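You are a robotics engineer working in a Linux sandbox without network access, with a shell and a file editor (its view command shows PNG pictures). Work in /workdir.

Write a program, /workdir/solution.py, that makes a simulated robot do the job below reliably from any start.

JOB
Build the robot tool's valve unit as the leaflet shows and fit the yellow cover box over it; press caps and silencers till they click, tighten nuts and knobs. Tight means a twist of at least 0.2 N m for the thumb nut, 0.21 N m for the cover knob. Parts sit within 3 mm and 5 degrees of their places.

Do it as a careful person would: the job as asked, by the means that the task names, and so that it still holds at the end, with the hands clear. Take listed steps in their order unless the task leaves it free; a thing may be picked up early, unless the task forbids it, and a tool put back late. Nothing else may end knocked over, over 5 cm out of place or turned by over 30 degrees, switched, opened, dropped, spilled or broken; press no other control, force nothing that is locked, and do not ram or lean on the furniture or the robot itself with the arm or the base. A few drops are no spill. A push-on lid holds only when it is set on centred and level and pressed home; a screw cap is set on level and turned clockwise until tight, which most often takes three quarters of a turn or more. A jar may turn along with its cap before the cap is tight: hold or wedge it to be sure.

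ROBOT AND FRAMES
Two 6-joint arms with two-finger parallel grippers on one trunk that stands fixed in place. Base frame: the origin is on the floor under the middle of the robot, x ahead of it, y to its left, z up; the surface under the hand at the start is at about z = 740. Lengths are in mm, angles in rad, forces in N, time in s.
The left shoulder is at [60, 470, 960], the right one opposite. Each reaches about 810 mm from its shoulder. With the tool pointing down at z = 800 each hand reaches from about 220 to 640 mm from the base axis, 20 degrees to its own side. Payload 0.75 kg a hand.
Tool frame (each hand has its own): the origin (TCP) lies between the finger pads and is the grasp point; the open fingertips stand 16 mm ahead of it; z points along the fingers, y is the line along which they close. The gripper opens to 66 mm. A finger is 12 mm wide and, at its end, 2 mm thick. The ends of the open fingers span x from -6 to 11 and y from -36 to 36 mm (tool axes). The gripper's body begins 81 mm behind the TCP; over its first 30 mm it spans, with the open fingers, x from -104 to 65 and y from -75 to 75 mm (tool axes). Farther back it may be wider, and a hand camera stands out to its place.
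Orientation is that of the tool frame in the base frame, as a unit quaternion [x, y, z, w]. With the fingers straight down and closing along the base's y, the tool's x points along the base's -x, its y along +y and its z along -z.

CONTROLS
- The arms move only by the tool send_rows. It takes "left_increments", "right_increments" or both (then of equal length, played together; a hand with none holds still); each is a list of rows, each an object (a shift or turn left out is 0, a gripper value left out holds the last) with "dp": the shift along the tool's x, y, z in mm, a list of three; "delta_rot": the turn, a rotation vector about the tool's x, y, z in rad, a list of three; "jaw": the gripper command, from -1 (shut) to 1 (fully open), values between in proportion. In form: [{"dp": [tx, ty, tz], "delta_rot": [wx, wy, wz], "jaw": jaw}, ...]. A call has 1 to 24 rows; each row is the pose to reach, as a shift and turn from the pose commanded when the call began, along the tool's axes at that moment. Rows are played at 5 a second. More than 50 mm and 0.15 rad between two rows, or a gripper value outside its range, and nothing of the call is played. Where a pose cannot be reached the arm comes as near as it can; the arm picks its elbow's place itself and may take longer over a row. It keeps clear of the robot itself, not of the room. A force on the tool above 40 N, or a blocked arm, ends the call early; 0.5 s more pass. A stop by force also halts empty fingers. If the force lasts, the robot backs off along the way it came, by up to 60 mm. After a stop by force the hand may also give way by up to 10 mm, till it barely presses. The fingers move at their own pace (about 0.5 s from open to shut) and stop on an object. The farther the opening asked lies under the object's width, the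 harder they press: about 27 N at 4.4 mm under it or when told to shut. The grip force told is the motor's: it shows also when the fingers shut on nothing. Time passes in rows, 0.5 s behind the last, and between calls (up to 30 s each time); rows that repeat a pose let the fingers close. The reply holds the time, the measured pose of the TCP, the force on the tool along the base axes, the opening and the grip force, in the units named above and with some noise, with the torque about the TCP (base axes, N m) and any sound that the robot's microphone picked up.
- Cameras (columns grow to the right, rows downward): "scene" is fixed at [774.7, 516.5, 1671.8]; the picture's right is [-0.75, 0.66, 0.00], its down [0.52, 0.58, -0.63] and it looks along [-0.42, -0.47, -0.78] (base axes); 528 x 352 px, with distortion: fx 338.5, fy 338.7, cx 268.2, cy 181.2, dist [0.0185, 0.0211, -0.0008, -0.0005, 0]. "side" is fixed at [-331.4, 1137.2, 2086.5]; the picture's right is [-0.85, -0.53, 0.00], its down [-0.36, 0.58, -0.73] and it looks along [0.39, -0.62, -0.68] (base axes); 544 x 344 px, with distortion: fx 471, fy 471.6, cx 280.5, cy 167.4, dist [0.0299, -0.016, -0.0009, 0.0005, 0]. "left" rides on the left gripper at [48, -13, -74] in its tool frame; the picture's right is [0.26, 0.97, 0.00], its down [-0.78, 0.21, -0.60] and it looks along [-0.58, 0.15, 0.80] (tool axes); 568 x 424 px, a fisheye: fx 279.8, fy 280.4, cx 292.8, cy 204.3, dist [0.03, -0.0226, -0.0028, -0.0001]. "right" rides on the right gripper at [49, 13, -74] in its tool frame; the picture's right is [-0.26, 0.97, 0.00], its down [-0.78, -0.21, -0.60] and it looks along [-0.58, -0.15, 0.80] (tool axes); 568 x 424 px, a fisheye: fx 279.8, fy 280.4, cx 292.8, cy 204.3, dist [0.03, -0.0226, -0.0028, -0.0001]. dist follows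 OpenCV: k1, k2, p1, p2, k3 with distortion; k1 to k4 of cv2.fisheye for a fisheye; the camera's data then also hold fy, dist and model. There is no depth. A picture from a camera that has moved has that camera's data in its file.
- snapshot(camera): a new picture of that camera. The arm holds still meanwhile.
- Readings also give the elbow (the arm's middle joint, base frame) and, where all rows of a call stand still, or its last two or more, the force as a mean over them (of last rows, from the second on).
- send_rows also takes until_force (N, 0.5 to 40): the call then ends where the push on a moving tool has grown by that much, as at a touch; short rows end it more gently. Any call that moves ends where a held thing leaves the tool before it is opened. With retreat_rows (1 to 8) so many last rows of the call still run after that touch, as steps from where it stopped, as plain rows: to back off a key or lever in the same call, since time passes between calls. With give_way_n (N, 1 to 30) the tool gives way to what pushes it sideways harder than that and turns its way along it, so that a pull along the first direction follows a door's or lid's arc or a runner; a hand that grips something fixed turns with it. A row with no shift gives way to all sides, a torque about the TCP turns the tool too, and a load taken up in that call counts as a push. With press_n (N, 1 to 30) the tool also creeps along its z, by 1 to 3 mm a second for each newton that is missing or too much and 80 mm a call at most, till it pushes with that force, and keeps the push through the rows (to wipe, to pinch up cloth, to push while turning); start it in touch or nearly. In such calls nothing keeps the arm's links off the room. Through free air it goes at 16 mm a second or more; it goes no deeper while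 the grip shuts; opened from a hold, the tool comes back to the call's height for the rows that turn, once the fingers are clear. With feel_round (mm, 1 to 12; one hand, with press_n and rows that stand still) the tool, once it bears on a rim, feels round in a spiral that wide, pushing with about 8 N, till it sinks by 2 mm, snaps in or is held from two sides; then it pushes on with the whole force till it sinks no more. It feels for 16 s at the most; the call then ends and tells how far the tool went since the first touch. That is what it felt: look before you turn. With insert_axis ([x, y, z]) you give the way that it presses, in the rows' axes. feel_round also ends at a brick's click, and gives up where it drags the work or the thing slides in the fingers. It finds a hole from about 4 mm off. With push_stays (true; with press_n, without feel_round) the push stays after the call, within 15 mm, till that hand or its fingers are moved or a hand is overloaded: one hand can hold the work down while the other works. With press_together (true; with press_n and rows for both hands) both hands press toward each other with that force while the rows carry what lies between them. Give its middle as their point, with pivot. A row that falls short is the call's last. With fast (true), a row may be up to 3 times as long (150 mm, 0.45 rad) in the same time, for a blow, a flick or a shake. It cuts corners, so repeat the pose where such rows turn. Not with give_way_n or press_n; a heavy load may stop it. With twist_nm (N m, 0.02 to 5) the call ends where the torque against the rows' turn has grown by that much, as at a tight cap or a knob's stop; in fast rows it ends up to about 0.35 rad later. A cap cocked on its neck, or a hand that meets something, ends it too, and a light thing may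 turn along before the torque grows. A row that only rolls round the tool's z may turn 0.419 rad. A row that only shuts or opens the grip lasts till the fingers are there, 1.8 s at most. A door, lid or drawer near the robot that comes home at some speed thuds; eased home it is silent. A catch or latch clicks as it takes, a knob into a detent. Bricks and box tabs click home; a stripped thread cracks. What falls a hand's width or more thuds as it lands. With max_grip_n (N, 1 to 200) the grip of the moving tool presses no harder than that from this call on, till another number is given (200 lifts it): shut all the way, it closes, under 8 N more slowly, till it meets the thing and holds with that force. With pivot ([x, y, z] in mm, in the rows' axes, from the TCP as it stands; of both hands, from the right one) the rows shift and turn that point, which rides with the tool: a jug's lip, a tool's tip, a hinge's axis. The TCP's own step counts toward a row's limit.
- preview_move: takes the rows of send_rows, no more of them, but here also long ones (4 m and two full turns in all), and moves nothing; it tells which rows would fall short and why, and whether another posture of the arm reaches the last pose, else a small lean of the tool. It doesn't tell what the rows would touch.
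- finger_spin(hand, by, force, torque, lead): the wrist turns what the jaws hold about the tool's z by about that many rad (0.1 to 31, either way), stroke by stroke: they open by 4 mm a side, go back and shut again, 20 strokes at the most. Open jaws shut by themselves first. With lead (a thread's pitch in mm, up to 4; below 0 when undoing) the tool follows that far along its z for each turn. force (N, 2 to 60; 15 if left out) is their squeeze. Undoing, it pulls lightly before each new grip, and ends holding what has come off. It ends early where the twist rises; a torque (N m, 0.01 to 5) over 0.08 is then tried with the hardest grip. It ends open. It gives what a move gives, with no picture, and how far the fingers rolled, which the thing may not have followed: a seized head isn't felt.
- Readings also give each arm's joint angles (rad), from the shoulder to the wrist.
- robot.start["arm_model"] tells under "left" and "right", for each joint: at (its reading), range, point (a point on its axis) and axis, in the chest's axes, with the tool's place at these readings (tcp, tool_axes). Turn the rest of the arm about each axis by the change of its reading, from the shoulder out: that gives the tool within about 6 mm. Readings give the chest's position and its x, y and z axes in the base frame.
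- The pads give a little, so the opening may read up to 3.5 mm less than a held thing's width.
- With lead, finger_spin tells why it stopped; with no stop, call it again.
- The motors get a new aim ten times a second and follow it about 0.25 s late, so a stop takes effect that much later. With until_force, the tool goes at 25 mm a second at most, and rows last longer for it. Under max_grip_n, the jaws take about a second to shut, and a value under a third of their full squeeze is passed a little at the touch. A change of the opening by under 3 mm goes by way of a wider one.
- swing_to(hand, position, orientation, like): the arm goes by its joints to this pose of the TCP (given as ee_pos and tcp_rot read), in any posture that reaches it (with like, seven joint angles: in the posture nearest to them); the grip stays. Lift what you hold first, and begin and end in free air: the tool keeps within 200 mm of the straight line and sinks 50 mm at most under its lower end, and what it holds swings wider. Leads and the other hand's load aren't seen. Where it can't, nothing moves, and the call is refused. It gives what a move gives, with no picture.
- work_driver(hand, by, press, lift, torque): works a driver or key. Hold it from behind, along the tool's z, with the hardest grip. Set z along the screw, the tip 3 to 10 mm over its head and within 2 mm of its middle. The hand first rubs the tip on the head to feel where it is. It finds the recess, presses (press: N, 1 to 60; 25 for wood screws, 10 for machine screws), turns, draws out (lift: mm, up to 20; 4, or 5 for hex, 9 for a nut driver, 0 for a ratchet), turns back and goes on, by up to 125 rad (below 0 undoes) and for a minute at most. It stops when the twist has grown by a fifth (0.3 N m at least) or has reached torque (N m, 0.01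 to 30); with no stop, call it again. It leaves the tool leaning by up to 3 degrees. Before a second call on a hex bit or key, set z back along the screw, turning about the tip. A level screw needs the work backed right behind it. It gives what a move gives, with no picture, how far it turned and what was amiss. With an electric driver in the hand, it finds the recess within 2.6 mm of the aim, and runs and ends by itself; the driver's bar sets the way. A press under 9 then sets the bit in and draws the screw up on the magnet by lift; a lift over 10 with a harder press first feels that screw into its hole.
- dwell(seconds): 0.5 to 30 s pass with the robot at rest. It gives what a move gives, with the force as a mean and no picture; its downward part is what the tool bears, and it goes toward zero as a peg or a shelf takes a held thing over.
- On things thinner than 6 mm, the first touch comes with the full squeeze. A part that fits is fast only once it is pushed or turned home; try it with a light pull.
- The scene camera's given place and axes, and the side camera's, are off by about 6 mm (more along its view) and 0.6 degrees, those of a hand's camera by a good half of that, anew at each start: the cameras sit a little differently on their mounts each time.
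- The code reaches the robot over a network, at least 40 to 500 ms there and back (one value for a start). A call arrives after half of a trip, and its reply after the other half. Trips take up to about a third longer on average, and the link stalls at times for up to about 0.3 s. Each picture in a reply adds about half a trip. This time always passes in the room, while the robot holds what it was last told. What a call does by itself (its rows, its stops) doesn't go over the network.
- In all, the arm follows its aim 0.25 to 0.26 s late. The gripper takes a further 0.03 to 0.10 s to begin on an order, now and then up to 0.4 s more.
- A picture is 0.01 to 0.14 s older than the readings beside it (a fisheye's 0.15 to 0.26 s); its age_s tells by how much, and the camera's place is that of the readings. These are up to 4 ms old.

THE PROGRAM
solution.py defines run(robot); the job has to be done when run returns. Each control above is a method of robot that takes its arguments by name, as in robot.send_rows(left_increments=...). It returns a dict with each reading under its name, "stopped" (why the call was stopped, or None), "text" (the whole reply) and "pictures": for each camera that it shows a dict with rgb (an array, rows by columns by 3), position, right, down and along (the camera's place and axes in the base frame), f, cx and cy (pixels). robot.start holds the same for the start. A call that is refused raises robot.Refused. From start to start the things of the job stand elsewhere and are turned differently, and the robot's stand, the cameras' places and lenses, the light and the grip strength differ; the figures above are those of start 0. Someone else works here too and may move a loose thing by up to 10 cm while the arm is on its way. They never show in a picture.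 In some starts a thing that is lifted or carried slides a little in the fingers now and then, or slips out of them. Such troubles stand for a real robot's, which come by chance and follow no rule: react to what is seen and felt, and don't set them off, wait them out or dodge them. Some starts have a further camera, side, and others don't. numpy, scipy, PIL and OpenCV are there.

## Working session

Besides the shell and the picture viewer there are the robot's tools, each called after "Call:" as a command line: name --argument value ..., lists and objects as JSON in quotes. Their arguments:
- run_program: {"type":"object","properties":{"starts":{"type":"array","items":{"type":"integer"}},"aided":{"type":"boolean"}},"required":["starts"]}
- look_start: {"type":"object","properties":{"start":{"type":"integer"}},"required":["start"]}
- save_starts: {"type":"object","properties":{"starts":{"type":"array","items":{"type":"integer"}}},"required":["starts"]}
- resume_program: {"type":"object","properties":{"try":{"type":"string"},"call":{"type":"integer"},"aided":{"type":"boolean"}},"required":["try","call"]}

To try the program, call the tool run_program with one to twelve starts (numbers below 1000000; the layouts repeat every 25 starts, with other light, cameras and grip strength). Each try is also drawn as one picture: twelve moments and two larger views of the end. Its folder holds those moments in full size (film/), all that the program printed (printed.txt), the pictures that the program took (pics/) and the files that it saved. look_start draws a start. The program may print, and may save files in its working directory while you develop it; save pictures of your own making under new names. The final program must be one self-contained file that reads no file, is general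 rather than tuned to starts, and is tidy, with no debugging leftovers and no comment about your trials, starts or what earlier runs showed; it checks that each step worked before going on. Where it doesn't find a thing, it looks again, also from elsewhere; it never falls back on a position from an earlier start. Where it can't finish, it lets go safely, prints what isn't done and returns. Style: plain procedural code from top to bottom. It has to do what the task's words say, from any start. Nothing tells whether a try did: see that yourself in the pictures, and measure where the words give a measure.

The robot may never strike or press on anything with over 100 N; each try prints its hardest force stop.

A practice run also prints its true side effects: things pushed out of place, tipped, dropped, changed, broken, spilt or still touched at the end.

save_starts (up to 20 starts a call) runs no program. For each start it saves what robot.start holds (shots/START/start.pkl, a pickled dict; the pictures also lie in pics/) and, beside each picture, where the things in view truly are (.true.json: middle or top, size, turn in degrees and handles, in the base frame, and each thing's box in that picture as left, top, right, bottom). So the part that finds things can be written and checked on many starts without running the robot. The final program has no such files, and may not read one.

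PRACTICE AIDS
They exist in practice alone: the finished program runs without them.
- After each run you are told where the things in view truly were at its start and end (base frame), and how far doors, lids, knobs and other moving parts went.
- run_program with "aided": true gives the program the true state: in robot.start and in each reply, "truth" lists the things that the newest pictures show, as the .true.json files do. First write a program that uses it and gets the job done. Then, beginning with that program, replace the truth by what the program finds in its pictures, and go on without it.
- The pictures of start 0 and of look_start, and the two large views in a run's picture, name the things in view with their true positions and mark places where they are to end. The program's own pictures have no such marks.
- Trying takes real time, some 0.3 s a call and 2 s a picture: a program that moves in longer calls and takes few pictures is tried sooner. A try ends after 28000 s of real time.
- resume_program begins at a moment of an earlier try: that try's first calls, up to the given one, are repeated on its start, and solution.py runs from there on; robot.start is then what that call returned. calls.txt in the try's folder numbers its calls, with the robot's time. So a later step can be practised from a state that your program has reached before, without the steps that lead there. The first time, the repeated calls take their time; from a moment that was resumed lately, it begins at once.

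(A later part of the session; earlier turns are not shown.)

```bash
cd /workdir; cat src/i_handle.py src/j_run.py src/z_dev.py
```

```text
# ------------------------------------------------------------------ seeing from close by

def fit_part(job, view, part, prior, reach, frame):
    around = [own_fingers(job, view)] + scene_of(job, part)
    found = fit_roughly(view, part["kind"]["model"], frame, around, part["kind"]["middle"], prior, reach)
    say("   fit", part["kind"]["name"], "%.2f" % found["share"], found["count"], gaps(inverse(prior["frame"]) @ found["pose"] @ inverse(frame) @ prior["frame"]) / UNITS, np.sqrt(np.diag(found["doubt"])) / UNITS)  # DEV
    trace_fit(view, part["kind"]["model"], found["pose"], around)  # DEV
    return found


def sight_part(job, view, part):
    """Measures a loose part anew; returns whether it is there."""
    kind = part["kind"]
    turning = len(kind["turns"]) < 24 or part["pose"][2, 2] < 0.9
    found = fit_part(job, view, part, standing_leeway(kind, part["pose"], 6, 1.2, 6 * DEG if turning else 0.001), 24, part["pose"])
    expect(job, view, scene_of(job, part))
    backing = support([view], kind["model"], found["pose"])
    say("   support %.2f" % (backing["total"] / (backing["area"] + 1)), backing["area"])  # DEV
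    if found["share"] < 0.35 or backing["total"] < 0.3 * backing["area"]:
        return False
    part["pose"] = found["pose"]
    return True


def sight_held(job, view, arm):
    """Measures how a part sits in the hand, in a picture of either hand's camera."""
    part, own = arm["held"], view["hand"] == arm["hand"]
    tool = own_fingers(job, view)[1] if own else tool_of(arm)
    prior = leeway(tool @ pose(PAD), (1.0, 0.7, 1.2) if own else 3, np.array([1.2, 3, 1.2]) * DEG)
    found = fit_part(job, view, part, prior, 12, tool @ part["as_taken"])
    if found["share"] < 0.6 or found["strayed"] > 4:
        prior = leeway(tool @ pose(PAD), (5, 1.0, 5) if own else 6, np.array([2, 12, 2]) * DEG)
        slid = fit_part(job, view, part, prior, 36, tool @ part["as_taken"])
        if slid["share"] > found["share"] + 0.05:
            found, part["as_taken"] = slid, inverse(tool) @ slid["pose"]
    if found["share"] > 0.4:
        part["in_hand"] = inverse(tool) @ found["pose"]
    part["pose"] = tool @ part["in_hand"]


def fixture_shift(job, view):
    """By what this very picture shows the fixture to be off."""
    around = [own_fingers(job, view)] + scene_of(job)[1:]
    prior = leeway(pose(view["pose"][:3, 3]), 2.5, 0.3 * DEG)
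    found = fit_roughly(view, FIXTURE, job["fixture"], around, (0, 0, DECK), prior, 12)
    say("   fixture", "%.2f" % found["share"], found["count"], gaps(inverse(prior["frame"]) @ found["pose"] @ inverse(job["fixture"]) @ prior["frame"]) / UNITS, np.sqrt(np.diag(found["doubt"])) / UNITS)  # DEV
    trace_fit(view, FIXTURE, found["pose"], around)  # DEV
    return found["pose"] @ inverse(job["fixture"]) if found["share"] > 0.45 and found["count"] > 60 else np.eye(4)


def sits_right(job, view, part):
    """Whether a part that was let go is in its place; where it is not, notes its pose."""
    shift = fixture_shift(job, view)
    seat = shift @ part["pose"]
    prior = leeway(pose(carry(seat, part["kind"]["middle"])), 4, 5 * DEG)
    found = fit_part(job, view, part, prior, 24, seat)
    off = gaps(inverse(prior["frame"]) @ found["pose"] @ inverse(seat) @ prior["frame"])
    sure = np.maximum(abs(off) - np.sqrt(np.diag(found["doubt"])), 0)
    if found["share"] > 0.45 and length(sure[:3]) < 2.5 and length(sure[3:5] if part["kind"]["round"] else sure[3:]) < 4 * DEG:
        return True
    part["pose"] = inverse(shift) @ found["pose"]
    return False


def search(job, arm, part):
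    say("   LOST", part["kind"]["name"])  # DEV
    job["parts"] = [each for each in job["parts"] if each is not part]
    views = []
    for yaw in (0, -0.6, 0.6):
        goal = aimed_at(arm, part["pose"][:3, 3], 330, bearing(arm, part["pose"][:3, 3]) + yaw, 0)
        if travel(job, arm, within_reach(arm, goal), OPEN):
            views.append(look(job, arm))
    for view in views:
        expect(job, view, scene_of(job))
    find_parts(job, views, (part["kind"],))


# ------------------------------------------------------------------ taking a part

def come_down(job, arm, goal, height, tolerance, opening=None):
    """Down to a height above a pose, again and again till it is right above it."""
    end = shifted(goal, Z * height)
    for _ in range(5):
        top = shifted(end, Z * max((tool_of(arm) - end)[2, 3], 4))
        play(job, arm, straight(tool_of(arm), top, 10) + [top] * 2 + straight(top, end, 10), opening)
        if length((tool_of(arm) - end)[:2, 3]) < tolerance and abs((tool_of(arm) - end)[2, 3]) < 2:
            break


def lower(job, arm, goal, pace, push):
    """Straight down from right above the goal, to end there with a push; returns the reply."""
    path = straight(shifted(goal, Z * (tool_of(arm) - goal)[2, 3]), goal, pace)
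    return play(job, arm, path + [goal] * 2, push=[0] * len(path) + [push] * 2)


def rise(job, arm, height):
    goal = within_reach(arm, shifted(tool_of(arm), Z * height), 0.01)
    play(job, arm, straight(tool_of(arm), goal, 12))


def let_go(job, arm, opening, height):
    """Stops pushing, opens the fingers and draws them up."""
    arm["held"] = None
    play(job, arm, [tool_of(arm)], push=0)
    set_fingers(job, arm, opening)
    rise(job, arm, height)


def viewpoint(arm, kind, frame, tool):
    """The pose above a grip from which the camera sees the whole part."""
    behind = carry(inverse(tool) @ frame, kind["corners"])[:, 0].max()
    hover = shifted(tool, Z * rise_for(kind, frame, tool))
    return within_reach(arm, shifted(hover, (unit(tool[:3, 0] * (1, 1, 0)) + Z) * max(behind - 45, 0)), 0.02)


def pick(job, move):
    """Takes a part; returns whether the hand holds it."""
    arm, part = move["arm"], move["part"]
    kind, planned = part["kind"], part["pose"]
    if not travel(job, arm, viewpoint(arm, kind, planned, planned @ move["grip"]), OPEN):
        return False
    if not sight_part(job, look(job, arm), part):
        search(job, arm, part)
        return False
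    change = gaps(inverse(planned) @ part["pose"])
    if length(change[:3]) > 9 or length(change[3:]) > 12 * DEG:
        return False
    tool = part["pose"] @ move["grip"]
    come_down(job, arm, tool, rise_for(kind, part["pose"], tool) - 14, 1.6, move["opening"])
    play(job, arm, straight(shifted(tool, Z * (tool_of(arm) - tool)[2, 3]), tool, 7))
    if length((tool_of(arm) - tool)[:3, 3]) > 1.8:
        play(job, arm, [tool], push=0)
    off = gaps(pose(-PAD) @ inverse(tool_of(arm)) @ tool @ pose(PAD))
    set_fingers(job, arm, 0)
    if not -4.5 < arm["width"] - move["width"] < 3:
        let_go(job, arm, move["opening"], 45)
        return False
    in_hand = pose(PAD + off[:3] * (1, 0, 1), Y * off[4]) @ pose(-PAD) @ inverse(move["grip"])
    arm["held"] = part
    part.update(in_hand=in_hand, as_taken=in_hand, width=arm["width"])
    rise(job, arm, 30)
    return True


# ------------------------------------------------------------------ fitting a part

TWIST = 0.32  # N m
PROBES = ((0, 0), (0, 0), (1.5, 0), (-1.5, 0), (0, 1.5), (0, -1.5))


def height_over(arm, seat):
    return (tool_of(arm) @ arm["held"]["in_hand"] - seat)[2, 3]


def aim_at_seat(job, move, eye):
    """Looks at the held part and the fixture; returns the seat as that picture shows it."""
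    view = look(job, eye)
    sight_held(job, view, move["arm"])
    return fixture_shift(job, view) @ move["seat"]


def seat_part(job, move):
    """Lowers the held part into its seat and makes it fast, aiming anew where it sticks; returns whether it went in."""
    arm, part = move["arm"], move["part"]
    kind = part["kind"]
    for probe in PROBES:
        above = shifted(move["seat"] @ inverse(part["in_hand"]), Z * (kind["entry"] + 11))
        play(job, arm, straight(tool_of(arm), above, 8))
        seat = aim_at_seat(job, move, arm)
        goal = shifted(seat @ inverse(part["in_hand"]), (*probe, 0))
        come_down(job, arm, goal, kind["entry"] + 2.5, 0.6)
        stage = kind["entry"] - 3 if kind["fixing"] == "screw" else (kind["entry"] - 6) * (kind["entry"] > 12)
        heard = lower(job, arm, shifted(goal, Z * stage), 3, 4)["text"]
        say("   left", (tool_of(arm) - goal)[:3, 3])  # DEV
        if kind["fixing"] == "screw":
            if screw_down(job, move, seat):
                return True
            continue
        if stage and height_over(arm, seat) < kind["entry"] - 3:
            heard += lower(job, arm, goal, 5, 4)["text"]
            say("   left", (tool_of(arm) - goal)[:3, 3])  # DEV
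        for force in (12, 22):
            if kind["fixing"] == "click" and "snap" not in heard and height_over(arm, seat) < kind["entry"] - 2.5:
                heard += play(job, arm, [goal] * 3, push=force)["text"]
                say("   left", (tool_of(arm) - goal)[:3, 3])  # DEV
        if "snap" in heard if kind["fixing"] == "click" else height_over(arm, seat) < 3:
            return True
    return False


def is_fast(job, arm):
    """Whether what the fingers hold withstands a light pull."""
    start = tool_of(arm)
    play(job, arm, [shifted(start, Z * 3)] * 3, push=-7)
    say("   pulled up by %.1f" % (tool_of(arm) - start)[2, 3])  # DEV
    return (tool_of(arm) - start)[2, 3] < 3


def stroke(job, move, start, axis):
    """Turns the hand clockwise about a screw's axis; returns the angle and whether the twist stopped it."""
    arm, angles = move["arm"], np.linspace(0, move["stroke"], int(move["stroke"] / 0.12) + 2)
    path = [turned(start, -Z * angle, axis) for angle in angles]
    stopped = play(job, arm, path[1:], push=3, twist_nm=TWIST)["stopped"]
    return angles[np.argmin([length(turn_of(inverse(step) @ tool_of(arm))) for step in path])], bool(stopped)


def turn_back(job, arm, start, axis, angle):
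    angles = np.linspace(angle, 0, int(angle / 0.36) + 2)
    play(job, arm, [shifted(turned(start, -Z * each, axis), Z * 4) for each in angles], fast=True)


def screw_down(job, move, seat):
    """Screws the held part down till the twist stops the hand twice running; returns whether it took the thread."""
    arm, part, axis = move["arm"], move["part"], seat[:3, 3]
    height, (depth, pitch) = height_over(arm, seat), part["kind"]["thread"]
    start = shifted(seat @ inverse(part["in_hand"]), Z * height)
    angle, _ = stroke(job, move, start, axis)
    if not is_fast(job, arm):
        turn_back(job, arm, shifted(start, Z * 4), axis, angle)
        return False
    arm["held"], sunk, stops = None, pitch * angle / (2 * np.pi), 0
    play(job, arm, [tool_of(arm)], push=0)
    while stops < 2 and sunk < 1.6 * depth:
        start = shifted(seat @ move["grip"], Z * (height - min(sunk, depth)))
        set_fingers(job, arm, move["release"])
        turn_back(job, arm, start, axis, angle)
        come_down(job, arm, start, 0, 1.5)
        set_fingers(job, arm, 0)
        if arm["width"] < move["width"] - 4.5:
            raise Slipped
        angle, stopped = stroke(job, move, start, axis)
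        sunk += pitch * angle / (2 * np.pi)
        stops = stops + 1 if stopped and (stops == 0 or angle < 0.5) else int(stopped)
        say("   stroke %.2f" % angle, stopped, "sunk %.1f" % sunk, "height %.1f" % (tool_of(arm) - seat @ move["grip"])[2, 3])  # DEV
    if stops < 2 or sunk < 0.6 * depth:
        print("Not sure: the", part["kind"]["name"], "may not be tight.")
    return True


def watch(job, arm):
    """Brings the free hand's camera to where it sees the fixture under the cover; returns whether it got there."""
    eye, middle = job[other_hand(arm["hand"])], carry(job["fixture"], (12, 0, 70))
    goals = np.array([aimed_at(eye, middle, distance, bearing(eye, middle) + yaw * DEG, tilt * DEG, 0.35)
                      for yaw in (0, 15, -15, 30, -30, 50, -50) for tilt in (45, 35, 55) for distance in (340, 380, 300, 430)])
    goals = goals[slack(eye, goals) > 0.08]
    goals = goals[hand_room(eye, heights_for(job, eye), goals, OPEN) == MARGINS[-1]]
    return any(travel(job, eye, goal, OPEN) for goal in goals[:4])


def seat_cover(job, move):
    """Lowers the cover over the unit as the other hand's camera shows them; returns whether it got there."""
    arm, part = move["arm"], move["part"]
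    sight_held(job, look(job, arm), arm)
    eye = job[other_hand(arm["hand"])] if watch(job, arm) else arm
    for probe in PROBES:
        for _ in range(5):
            seat = aim_at_seat(job, move, eye)
            miss = (carry(part["pose"], COVER["corners"]) - carry(seat, COVER["corners"]))[:, :2]
            say("   miss %.1f" % abs(miss).max(), "height %.1f" % height_over(arm, seat))  # DEV
            goal = shifted(seat @ inverse(part["in_hand"]), (*probe, 0))
            settled = height_over(arm, seat) < 30 and abs(miss).max() < 2.5
            come_down(job, arm, goal, 21, 0.7)
            if settled:
                break
        lower(job, arm, goal, 3, 5)
        seat = aim_at_seat(job, move, eye)
        say("   height %.1f" % height_over(arm, seat))  # DEV
        if height_over(arm, seat) < 3:
            return True
        rise(job, arm, 26 - height_over(arm, seat))
    return False


def put(job, move):
    """Sets the held part down where the move ends; returns whether the hand is rid of it."""
    arm, part = move["arm"], move["part"]
    kind, goal = part["kind"], move["seat"] @ inverse(part["in_hand"])
    if not travel(job, arm, shifted(goal, Z * (kind["approach"] if move["final"] else 26))):
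        return False
    if move["final"]:
        part["placed"] = seat_cover(job, move) if kind is COVER else seat_part(job, move)
        if not part["placed"]:
            rise(job, arm, kind["approach"] - height_over(arm, move["seat"]))
            return False
    else:
        sight_held(job, look(job, arm), arm)
        goal = move["seat"] @ inverse(part["in_hand"])
        come_down(job, arm, goal, 5, 3)
        lower(job, arm, goal, 3, 4)
    part["pose"] = move["seat"]
    let_go(job, arm, move["release"], rise_for(kind, part["pose"], goal))
    if move["final"] and kind["fixing"] == "set":
        eye = job[other_hand(arm["hand"])]
        part["placed"] = sits_right(job, look(job, arm if eye["parked"] else eye), part)
    return True


def make_move(job, move, seat):
    """Takes a part and sets it down; where it does not go in, it is set aside, and where it slips, it is looked for."""
    arm, part = move["arm"], move["part"]
    trace_move(move)  # DEV
    try:
        if pick(job, move) and not put(job, move):
            aside = plan_move(job, part, seat, aside=True)
            trace_move(aside)  # DEV
            if not (np.isfinite(aside["cost"]) and put(job, aside)):
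                put(job, dict(move, seat=move["origin"], final=False))
    except Slipped:
        say("   SLIPPED")  # DEV
        part["pose"], arm["held"] = tool_of(arm) @ part["in_hand"], None
        part["pose"][2, 3] = TABLE_Z
        search(job, arm, part)


def install(job, kind, seat):
    """Brings a part of a kind to a seat, by way of the table where it needs a new grip; returns whether it is fitted."""
    for _ in range(8):
        move = best_move(job, kind, seat)
        if move is None:
            return False
        make_move(job, move, seat)
        if move["part"]["placed"]:
            return True
    return False

# ------------------------------------------------------------------ the job

def explore(robot):
    """Calibrates the arms and finds everything on the table."""
    job = dict(robot=robot, parts=[], **{hand: new_arm(robot.start, hand) for hand in HANDS})
    job["fixture_guess"] = guess_fixture(robot.start["pictures"]["scene"])
    job["fixture"] = pose((*job["fixture_guess"][:2], TABLE_Z))
    job["others"] = [(ROBOT_BASE, np.eye(4)), (UNEXPLORED, job["fixture"])]
    views = []
    for hand in HANDS:
        views += calibration_tour(job, job[hand]) + survey_tour(job, job[hand])
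    find_fittings(job, placed_anew(job, views))
    for kinds in FAMILIES:
        find_parts(job, views, kinds)
    trace_parts(job)  # DEV
    return job


def assemble(job):
    for kind in STEPS:
        if kind is COVER:
            for move, seat in knob_moves(job):
                if np.isfinite(move["cost"]):
                    make_move(job, move, seat)
        for seat in kind["seats"][sum(part["kind"] is kind and part["placed"] for part in job["parts"]):]:
            checkpoint(job)  # DEV
            if not install(job, kind, seat):
                print("Not done: the", kind["name"], "and all that follows it.")
                return


def run(robot):
    job = explore(robot)
    assemble(job)
    for hand in HANDS:
        travel(job, job[hand], PARKED[hand], OPEN)
import os,pickle,time,sys
_log=None; UNITS=np.array([1,1,1,DEG,DEG,DEG]); _t0=time.time()
def say(*a):
    global _log
    if _log is None: _log=open('trace.txt','w'); np.set_printoptions(precision=2,suppress=True,linewidth=200)
    print(*a,file=_log,flush=True)
def extra(r):
    keys=('time_s','left_','right_','chest','left joints','right joints','stops so far')
    return ' | '.join(l for l in r['text'].split('\n') if l.strip() and not l.startswith(keys) and l!=r['stopped'])
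def trace_call(job,arm,reply,options,rows):
    job['calls']=job.get('calls',0)+1; h=arm['hand']; T=tool_of(arm); goal=arm.get('goal',T)
    names=[sys._getframe(k).f_code.co_name for k in (4,3,2)]
    say('  #%d t=%.0f %s'%(job['calls'],reply['time_s'],h[0]),'%2d'%rows,'/'.join(n for n in names if n not in('play','go'))[-24:],T[:3,3].round(1),'off',(T[:3,3]-goal[:3,3]).round(1),'%.1f deg'%(length(turn_of(inverse(goal)@T))/DEG),'F',np.round(reply[h+'_contact_force']),'Tz',reply[h+'_wrist_torque'][2],'w',reply[h+'_width'],'g',reply[h+'_finger_force'],options or '',reply['stopped'] or '',extra(reply))
    job.setdefault('log',[]).append((job['calls'],h,arm['joints'],arm['command'],joints_for(arm,goal),0,reply[h+'_contact_force'],reply[h+'_wrist_torque']))
def trace_picture(job,arm,picture,view):
    job['calls']=job.get('calls',0)+1; n=job['npic']=job.get('npic',-1)+1; view['n']=n
    os.makedirs('v',exist_ok=True)
    pickle.dump(dict(picture=picture,joints=view['joints'],hand=arm['hand'],width=arm['width'],pose=view['pose'],job=strip(job,('sights','log'))),open('v/%03d.pkl'%n,'wb'))
    say('  #%d picture %d %s'%(job['calls'],n,arm['hand']))
MODELS=dict(ROBOT_BASE=ROBOT_BASE,RACK=RACK,LEAFLET=LEAFLET,BAR_REST=BAR_REST,UNEXPLORED=UNEXPLORED)
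def strip(x,drop=()):
    if isinstance(x,dict): return {k:(v['name'] if k=='kind' else [([n for n in MODELS if MODELS[n] is m][0],f) for m,f in v] if k=='others' else strip(v,drop)) for k,v in x.items() if k not in('robot','model','edges','view','views','tries')+drop}
    if isinstance(x,list): return [strip(v,drop) for v in x]
    return x
def unstrip(j,robot=None):
    j['robot']=robot; j['others']=[(MODELS[n],f) for n,f in j['others']]
    for p in j['parts']: p['kind']=[k for k in STEPS if k['name']==p['kind']][0]
    for h in HANDS:
        if j[h]['held']: j[h]['held']=[p for p in j['parts'] if np.allclose(p['pose'],j[h]['held']['pose'])][0]
    return j
def checkpoint(job):
    os.makedirs('c',exist_ok=True); pickle.dump(strip(job),open('c/%d.pkl'%job['calls'],'wb'))
    say('CHECKPOINT',job['calls'],'cpu %.0f real %.0f'%(time.process_time(),time.time()-_t0))
def trace_move(m):
    p=m['part']; g=m['grip']
    say('== plan',p['kind']['name'],m['arm']['hand'],'cost %.1f'%m['cost'],'final' if m['final'] else 'REGRIP','w',m['width'],'tilt %.0f>%.0f'%tuple(angle_between((F@g)[:3,2],-Z)/DEG for F in(p['pose'],m['seat'])),p['pose'][:3,3].round(),m['seat'][:3,3].round(),m['opening'],m['release'],'stroke %.0f'%(m['stroke']/DEG))
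def trace_parts(job):
    say('fixture',job['fixture'][:2,3],turn_of(job['fixture'])[2]/DEG)
    U=np.r_[[DEG]*6,1,1,1,[DEG]*3,1,1,1,DEG,DEG]
    for h in HANDS: say(h,job[h]['errors']/U)
    for p in job['parts']: say('part %-15s'%p['kind']['name'],carry(p['pose'],p['kind']['middle']).round(1),'yaw %.0f'%(np.arctan2(p['pose'][1,0],p['pose'][0,0])/DEG),'LYING' if p['pose'][2,2]<.9 else '','mean %.2f area %.0f'%(p['total']/p['area'],p['area']),p['rivals'])
    say('parts',len(job['parts']))
def trace_fit(view,model,frame,around):
    if 'n' not in view: return
    if 'im' not in view: view['im']=view['rgb'].copy()
    e=outline(view,model,frame,around,3.0)
    for u in np.round(project(view,carry(frame,e['points']))).astype(int): view['im'][u[1],u[0]]=(255,0,255)
    cv2.imwrite('v/%03d.png'%view['n'],view['im'][:,:,::-1])
NAMES={'air valve':VALVE,'exhaust silencer':SILENCER,'blanking block':BLOCK,'clamp bar':BAR,'thumb nut':NUT,'solenoid coil':COIL,'coil cap':CAP,'yellow cover':COVER,'cover knob':KNOB}
def truth_parts(th):
    out=[]
    for t in th:
        k=NAMES[t['name']]; F=pose((*t['centre'][:2],740),Z*(t['yaw']+90)*DEG)
        out.append(dict(kind=k,pose=F@(k['rests'][0] if t['tilt']<30 else k['rests'][-1]),placed=False,truth=t))
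    return out
def resume(robot,run,call):
    job=unstrip(pickle.load(open('/workdir/runs/%s/c/%d.pkl'%(run,call),'rb')),robot); job['log']=[]
    for h in HANDS:
        if 'sag' in job[h]: job[h]['command']=job[h]['command']-job[h].pop('sag')
    return job
```

```bash
cd /workdir; cat src/f_plan.py src/g_survey.py
```

```text
# ------------------------------------------------------------------ keeping clear of things

MAP_LOW, MAP_SHAPE = np.array([40.0, -790]), (900, 1580)
MARGINS = (0, 1, 2, 4, 7, 12, 18)
PARKED = dict(left=tool_pose((290, 500, 1010)), right=tool_pose((290, -500, 1010)))


def scene_of(job, *without):
    """Everything that stands on the table, as (model, pose)."""
    scene = [(FIXTURE, job["fixture"])] + job["others"]
    return scene + [(part["kind"]["model"], part["pose"]) for part in job["parts"] if not any(part is one for one in without)]


def height_map(scene):
    """For every square mm of the table, how high a point must be to keep each of the margins."""
    top = np.zeros(MAP_SHAPE, np.int16)
    for model, frame in scene:
        for piece in model:
            corners = carry(frame, piece["corners"])[:, :2] - MAP_LOW
            low, high = np.clip([corners.min(0), corners.max(0) + 1], 0, MAP_SHAPE).astype(int)
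            cells = np.moveaxis(np.mgrid[low[0]:high[0], low[1]:high[1]], 0, -1) + MAP_LOW
            normals = piece["planes"][:, :3] @ frame[:3, :3].T
            rise = np.where(abs(normals[:, 2]) < 1e-6, 1e-6, normals[:, 2])
            heights = (normals @ frame[:3, 3] - piece["planes"][:, 3] - cells @ normals[:, :2].T) / rise - TABLE_Z
            roof, floor = heights[..., rise > 0].min(-1), heights[..., rise < 0].max(-1)
            patch = top[low[0]:high[0], low[1]:high[1]]
            patch[:] = np.maximum(patch, np.where(roof >= floor, 4 * roof, 0))
    levels = []
    for margin in range(MARGINS[-1] + 1):
        if margin in MARGINS:
            levels.append(top + (2 if margin < 10 else 4) * margin)
        top = cv2.dilate(top, cv2.getStructuringElement(cv2.MORPH_RECT if margin % 2 else cv2.MORPH_CROSS, (3, 3)))
    return np.array(levels)


def room(heights, points):
    """For sets of points (set, xyz, point): the widest of the margins that all of a set keep; -1 where one touches."""
    row, column = (np.clip(points[:, k] - float(MAP_LOW[k] - 0.5), 0, MAP_SHAPE[k] - 1).astype(np.int32) for k in (0, 1))
    cells, rises, flat = row * MAP_SHAPE[1] + column, 4 * (points[:, 2] - TABLE_Z), heights.reshape(len(MARGINS), -1)
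    near = np.nonzero(flat[-1].take(cells) > rises)
    kept = np.full(len(points), len(MARGINS))
    np.minimum.at(kept, near[0], (flat.take(cells[near], 1) <= rises[near]).sum(0))
    return np.array((-1,) + MARGINS)[kept]


def hand_points(opening):
    """Points all over the hand in the tool frame; its body is taken a little larger than it is."""
    tips = fingers(opening)[::3]
    body = [box((-34, 32), (-79, 79), (-104, -77), BLACK), box((-38, 38), (-40, 40), (-235, -104), BLACK),
            box((-108, -38), (-38, 38), (-150, -101), BLACK), box((32, 67), (-28, 28), (-102, -72), BLACK),
            box((-31, 34), (-opening / 2 - 29, opening / 2 + 29), (-77, -42), BLACK)]
    return np.concatenate([piece["points"] for piece in tips] + [skin(tips, 4.5)["points"], skin(body, 8)["points"]]
                          + [piece["points"][::3] for piece in body])


def hand_room(arm, heights, frames, opening, load=np.zeros((0, 3)), thinning=1):
    """The margin that hand, forearm and load keep at each of these tool poses."""
    own = np.float32(np.concatenate([hand_points(round(opening))[::thinning], load]).T)
    around = np.array([(0, 0, -40), (25, 25, -30), (25, -25, -30), (-25, 25, -30), (-25, -25, -30)])
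    joints = joints_at(arm["hand"], frames)
    along = (about(2, joints[:, 0]) @ about(1, joints[:, 1] + joints[:, 2]))[..., 2:]
    forearm = frames[:, :3, 3:] - HAND_LENGTH * frames[:, :3, 2:3] - along * np.arange(0, 240, 15)
    found = [np.zeros(0)]
    for first in range(0, len(frames), 30 * thinning):
        some = slice(first, first + 30 * thinning)
        hand = np.float32(frames[some, :3, :3]) @ own + np.float32(frames[some, :3, 3:])
        found.append(room(heights, np.concatenate([hand] + [np.float32(forearm[some] + step[:, None]) for step in around], 2)))
    return np.concatenate(found)


def route(arm, heights, goal, lowest=0):
    """A way to a pose: up, across as low as is safe, and down. None where there is none."""
    held, opening, load = arm["held"], OPEN, np.zeros((0, 3))
    if held:
        opening, load = arm["width"], carry(held["in_hand"], np.concatenate([held["kind"]["skin"]["points"], held["kind"]["corners"]]))
        load = np.concatenate([load, load - 0.15 * np.ptp(held["kind"]["corners"][:, 2]) * held["in_hand"][:3, 2]])
    start, best = tool_of(arm), (0, None)
    for level in range(max(lowest, 790), 1100, 30):
        high = [within_reach(arm, shifted(end, Z * (level - end[2, 3]))) if level > end[2, 3] + 8 else end for end in (start, goal)]
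        across = between(arm, *high)
        up = straight(start, high[0], 25) + [high[0]] if high[0] is not start else []
        down = [high[1]] + straight(high[1], goal, 25) if high[1] is not goal else []
        path = np.array(up + across + down)
        slanted = [step for step in up + down if min(length(step[:2, 3] - end[:2, 3]) for end in (start, goal)) > 6]
        margin = hand_room(arm, heights, np.array(between(arm, *high, 14) + slanted), opening, load).min()
        if slack(arm, path).min() > min(0.005, slack(arm, start)) and margin > best[0]:
            best = (margin, list(path))
        if best[0] == MARGINS[-1]:
            break
    return best[1]


def whole_arm(arm, joints):
    upper, shoulder = about(2, joints[0]) @ about(1, joints[1]), SHOULDER[arm["hand"]]
    return [(UPPER_LIMB, pose(shoulder, upper)), (LOWER_LIMB, pose(shoulder + upper @ UPPER_ARM, upper @ about(1, joints[2]))),
            (WHOLE_HAND, tool_of(arm, joints))]


def heights_for(job, arm):
    """The height map of all that an arm has to keep clear of, the other arm too."""
    other = job[other_hand(arm["hand"])]
    return height_map(scene_of(job, arm["held"]) + ([] if other["parked"] else whole_arm(other, other["joints"])))


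def travel(job, arm, goal, opening=None):
    """Takes the tool to a pose over the top of everything, the other arm out of the way; returns whether it got there."""
    other = job[other_hand(arm["hand"])]
    if not other["parked"] and goal is not PARKED[arm["hand"]] and not other["held"]:
        travel(job, other, PARKED[other["hand"]])
    heights = heights_for(job, arm)
    for lowest in (0, 0, 970, 1030):
        path = route(arm, heights, goal, lowest)
        if path is None:
            say("no route", goal[:3, 3])  # DEV
            return False
        arm["parked"] = False
        if not play(job, arm, path + path[-1:], opening)["stopped"] and length(tool_of(arm)[:3, 3] - goal[:3, 3]) < 25:
            arm["parked"] = goal is PARKED[arm["hand"]]
            return True
    return False


# ------------------------------------------------------------------ choosing grips

ROOM_COST = np.array([np.inf, 6.0, 2.5, 1.2, 0.5, 0.2, 0.0, 0.0])
TAKING, LEAVING = (16, 9), (10, 5)
REGRIP_COST = 5.0


def rise_for(kind, frame, tool):
    """How far above a grip the tool stops to look."""
    return max(carry(frame, kind["corners"])[:, 2].max() + 18 - carry(tool, (3, 0, 16))[2], 35)


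def grip_costs(arm, heights, kind, frame, fitting=False, thinning=1):
    """For each grip on a part at this pose: the least cost, and the tool pose, opening and stroke that go with it."""
    turns = ALL_TURNS if kind["round"] else kind["turns"]
    tools = frame @ turns @ np.array([grip["tool"] for grip in kind["grips"]])[:, None]
    above = tools + np.outer((0, 0, kind["approach"] if fitting else 50, 0), (0, 0, 0, 1))
    free, joints = np.minimum(slack(arm, tools), slack(arm, above)), joints_for(arm, above)
    lean, askew = np.arccos(np.clip(-tools[..., 2, 2], -1, 1)), abs(tools[..., 2, 1])
    allowed = [[grip["fits"] or not fitting] for grip in kind["grips"]] & (free > 0.03) & (askew < 0.5) & (lean < 68 * DEG)
    costs = np.where(allowed, (1 + 1.8 * fitting) * (lean / (40 * DEG)) ** 2, np.inf)
    costs += 3 * askew + 8 * np.maximum(0.15 - free, 0) + 2 * np.maximum(0.9 - joints[..., 2], 0)
    widths = np.array([grip["width"] for grip in kind["grips"]])[:, None] + np.zeros(costs.shape)
    extra, openings, strokes = np.full(costs.shape, np.inf), np.zeros(costs.shape), np.zeros(costs.shape)
    for rank, spare in enumerate(LEAVING if fitting else TAKING):
        for width in np.unique(widths):
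            some = np.isfinite(costs) & (widths == width) & (extra > 0.6 * rank)
            opening = min(width + spare, OPEN)
            margins = hand_room(arm, heights, tools[some], opening, thinning=thinning)
            tight = ROOM_COST[np.searchsorted((-1,) + MARGINS, margins)] + 0.6 * rank
            openings[some] = np.where(tight < extra[some], opening, openings[some])
            extra[some] = np.minimum(tight, extra[some])
    if fitting and kind["fixing"] == "screw":
        usable = unbroken = (free > 0.12) & (extra < 1.5)
        for step in range(1, len(turns)):
            unbroken = unbroken & np.roll(usable, step, 1)
            strokes += unbroken * 2 * np.pi / len(turns)
        costs += np.where(strokes > 0.7, 7 / (strokes + 1e-9), np.inf)
    else:
        costs += 0.15 * abs(joints[..., 5])
    each, best = np.arange(len(costs)), np.argmin(costs + extra, 1)
    return dict(cost=(costs + extra)[each, best], tool=tools[each, best], opening=openings[each, best], stroke=strokes[each, best])


def free_spots(heights, part):
    """Poses in which a part could rest on open table, upright or as it lies now, where both arms reach well."""
    kind = part["kind"]
    open_table = cv2.distanceTransform((heights[0] == 0).astype(np.uint8), cv2.DIST_L2, 3)
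    spots = np.mgrid[220:620:10, -430:500:10].reshape(2, -1).T
    far = np.max([np.linalg.norm(spots - SHOULDER[hand][:2], axis=1) for hand in HANDS], 0)
    handy = np.minimum(open_table[tuple((spots - MAP_LOW).astype(int).T)], 60) - 0.12 * np.maximum(far, 560)
    choices = [(np.eye(4), [0] if kind["round"] else np.arange(0, 360 / len(kind["turns"]), 30))]
    lying = [rest for rest in kind["rests"] if abs(rest[2, 2]) < 0.2]
    if lying and part["pose"][2, 2] < 0.9:
        choices.append((max(lying, key=lambda rest: rest[2, :3] @ part["pose"][2, :3]), np.arange(0, 360, 30)))
    frames = []
    for rest, yaws in choices:
        for yaw in yaws:
            frame = spin(Z, yaw * DEG) @ rest
            foot = (carry(frame, kind["skin"]["points"])[:, :2] + (spots - MAP_LOW)[:, None]).astype(np.int32)
            merit = np.where(open_table[foot[..., 0], foot[..., 1]].min(1) > 12, handy, -np.inf)
            for _ in range(max(4, 12 // len(yaws))):
                if np.isfinite(merit.max()):
                    spot = spots[np.argmax(merit)]
                    frames.append(shifted(frame, (*spot, TABLE_Z)))
                    merit[np.linalg.norm(spots - spot, axis=1) < 55] = -np.inf
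    return frames


def plan_move(job, part, seat, regrips=True, aside=False):
    """The best next move for a part: straight to its seat, or to a spot from which new grips get it there."""
    kind, heights = part["kind"], height_map(scene_of(job, part))
    holding = np.array([[job[hand]["held"] is part] for hand in HANDS])
    if holding.any():
        kind = dict(kind, grips=kind["grips"] + [dict(tool=inverse(part["in_hand"]), width=part["width"], cost=0.0, fits=True)])

    def grips_at(frame, fitting=False, thinning=1):
        both = [grip_costs(job[hand], heights, kind, frame, fitting, thinning) for hand in HANDS]
        return dict({key: np.array([each[key] for each in both]) for key in both[0]}, frame=frame, rough=thinning > 1)

    own = np.array([grip["cost"] for grip in kind["grips"]])
    source, ends = grips_at(part["pose"]), [grips_at(job["fixture"] @ seat, True)]
    taking = source["cost"] + own + [[0.3 * job[hand]["parked"]] for hand in HANDS]
    if holding.any():
        taking = np.where(holding & (np.arange(len(own)) == len(own) - 1), 0, np.inf)
    if aside or regrips and (taking + ends[0]["cost"]).min() > taking.min() + ends[0]["cost"].min() + REGRIP_COST + 1:
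        ends += [grips_at(spot, thinning=13) for spot in free_spots(heights, part)]
    while True:
        costs = np.array([end["cost"] for end in ends])
        onward = np.r_[0, np.full(len(ends) - 1, np.inf)][:, None, None]
        for _ in range(3):
            onward[1:] = (costs[1:] + own + (costs + onward).min(0)).min((1, 2), keepdims=True, initial=np.inf) + REGRIP_COST
        onward[0] = np.inf if aside else 0
        total = taking + costs + onward
        end, hand, grip = np.unravel_index(np.argmin(total), total.shape)
        if not ends[end]["rough"]:
            break
        ends[end] = grips_at(ends[end]["frame"])
    held = part["in_hand"] if holding.any() else inverse(source["tool"][hand, grip]) @ part["pose"]
    return dict(cost=total.min(), arm=job[HANDS[hand]], part=part, grip=inverse(held), width=kind["grips"][grip]["width"],
                origin=part["pose"], final=end == 0, opening=source["opening"][hand, grip], seat=ends[end]["tool"][hand, grip] @ held,
                release=ends[end]["opening"][hand, grip], stroke=ends[end]["stroke"][hand, grip],
                least=(taking.min(1), ends[0]["cost"].min(1)),  # DEV
                )


def best_move(job, kind, seat):
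    """The cheapest move towards a seat among the loose parts of a kind, or None."""
    parts = [part for part in job["parts"] if part["kind"] is kind and not part["placed"]]
    for regrips, limit in ((False, REGRIP_COST + 2), (True, np.inf)):
        moves = [move for move in (plan_move(job, part, seat, regrips) for part in parts) if move["cost"] < limit]
        if moves:
            return min(moves, key=lambda each: each["cost"])
    return None


def knob_moves(job):
    """Moves that take the knobs from where the fitted cover would bar the way to them."""
    covered = dict(job, others=job["others"] + [(COVER["model"], job["fixture"] @ COVER["seats"][0])])
    for part, seat in zip([part for part in job["parts"] if part["kind"] is KNOB], KNOB["seats"]):
        heights = height_map(scene_of(covered, part))
        if min(grip_costs(job[hand], heights, KNOB, part["pose"])["cost"].min() for hand in HANDS) > 4:
            yield plan_move(job, part, seat, aside=True), seat

# ------------------------------------------------------------------ finding the fixture

FIXTURE_CENTRE = pose((0, 0, 45))


def guess_fixture(picture):
    """The fixture's rough place from the blue patch in a fixed camera's picture, or None."""
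    view = dict(pose=camera_pose(picture), model=picture["model"], dist=picture["dist"],
                focal=np.array([picture["f"], picture["fy"]]), centre=np.array([picture["cx"], picture["cy"]]))
    grid = np.moveaxis(np.mgrid[200:700:4, -450:450:4, 760:761], 0, -1)[:, :, 0].astype(float)
    colours = cv2.remap(picture["rgb"], project(view, grid).astype(np.float32), None, cv2.INTER_LINEAR).astype(float)
    blue = (colours[..., 2] > 1.25 * colours[..., 0]) & (colours[..., 2] > 1.1 * colours[..., 1]) & (colours[..., 2] > 40)
    cover = cv2.blur(blue.astype(np.float32), (51, 67), borderType=cv2.BORDER_CONSTANT)
    return grid[cover > 0.97 * cover.max()].mean(0) if cover.max() > 0.15 else None


def fit_roughly(view, model, frame, around, centre, prior, reach):
    """Like fit, for a model that may lie many pixels off."""
    shift, _ = best_shift(view, model, frame, around, reach)
    pixel = project(view, carry(frame, centre))
    aimed = turned(frame, np.cross(rays(view, pixel), rays(view, pixel + shift)), view["pose"][:3, 3])
    return fit(view, model, aimed, around, prior, (12, 7, 3.5, 2), frame)


def sight_fingers(job, view):
    """Learns how the camera sits on the hand from the fingers' outlines."""
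    arm = job[view["hand"]]
    model, tool = own_fingers(job, view)
    centre = pose(carry(inverse(tool), view["pose"][:3, 3]))
    prior = leeway(tool @ centre, 4.0, 0.5 * DEG)
    best = dict(share=0.0)
    for start in itertools.product((0, -3, 3), (0,), (0, -3, 3)):
        found = fit_roughly(view, model, tool @ pose(start), [], (0, 0, -15), prior, 24)
        best = max(best, found, key=lambda each: each["share"])
        if best["share"] > 0.75:
            break
    say("fingers", best["share"], best["count"], gaps(inverse(tool @ centre) @ best["pose"] @ centre))  # DEV
    if best["share"] > 0.6:
        arm["finger_sights"].append(sighting(best, view, centre, (0.5, 0.15 * DEG)))


def sight_fixture(job, view):
    """Adds the fixture, as this picture shows it, to the calibration; returns whether it was found."""
    arm = job[view["hand"]]
    found = fit_roughly(view, FIXTURE, job["fixture"], [own_fingers(job, view)], (0, 0, 30),
                        leeway(job["fixture"] @ FIXTURE_CENTRE, 25, 4 * DEG), 21 if arm["sights"] else 54)
    say("fixture", found["share"], found["count"], gaps(inverse(job["fixture"] @ FIXTURE_CENTRE) @ found["pose"] @ FIXTURE_CENTRE) / [1, 1, 1, DEG, DEG, DEG])  # DEV
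    if found["share"] < 0.55 or found["count"] < 200:
        return False
    arm["sights"].append(sighting(found, view, FIXTURE_CENTRE, (0.25, 0.05 * DEG)))
    calibrate(job)
    return True


def aimed_at(arm, target, distance, yaw, tilt, slant=0.3):
    """The tool pose that shows a point at a distance, slant rad from the tool's z, in the clear above the fingers."""
    turn = tool_pose((0, 0, 0), yaw, tilt)
    eye = arm["mount"][:3, 3]
    way = Z * np.cos(slant) - unit(eye * (1, 1, 0)) * np.sin(slant)
    return shifted(turn, target - carry(turn, eye + distance * way))


def bearing(arm, point):
    """The direction from the shoulder to a point."""
    out = point - SHOULDER[arm["hand"]]
    return np.arctan2(out[1], out[0])


def calibration_tour(job, arm):
    """Looks at the fixture from several sides, since only that shows the offsets of the joints."""
    views = []
    for yaw, tilt, distance in ((0, -8, 370), (20, 0, 320), (90, -5, 290), (100, 20, 300), (20, 30, 320), (-60, 15, 290)):
        middle = carry(job["fixture"], (0, 0, 40))
        goal = aimed_at(arm, middle, distance, bearing(arm, middle) + SIDE[arm["hand"]] * yaw * DEG, tilt * DEG, 0.27)
        if travel(job, arm, within_reach(arm, goal)):
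            views.append(look(job, arm))
            if len(arm["finger_sights"]) < 2:
                sight_fingers(job, views[-1])
            sight_fixture(job, views[-1])
    return views


SURVEY = dict(left=((110, 190), (110, 460), (-40, 520), (-40, 280), (-190, 150), (-190, 420)),
              right=((110, -110), (90, -350), (-190, -350), (-190, -100)))


def survey_tour(job, arm, height=1010, yaw=0.0):
    """Pictures of this arm's half of the table."""
    views = []
    for offset in SURVEY[arm["hand"]]:
        x, y = np.maximum(job["fixture"][:2, 3] + offset, (235, -np.inf))
        if travel(job, arm, within_reach(arm, tool_pose((x, y, height), yaw))):
            views.append(look(job, arm))
            if in_picture(views[-1], project(views[-1], job["fixture"][:3, 3]), 20):
                sight_fixture(job, views[-1])
    return views


def placed_anew(job, views):
    """The views with their cameras where the latest calibration puts them."""
    for view in views:
        arm = job[view["hand"]]
        view.update(pose=tool_of(arm, view["joints"]) @ mount_of(arm), span=table_span(job))
    return views
```

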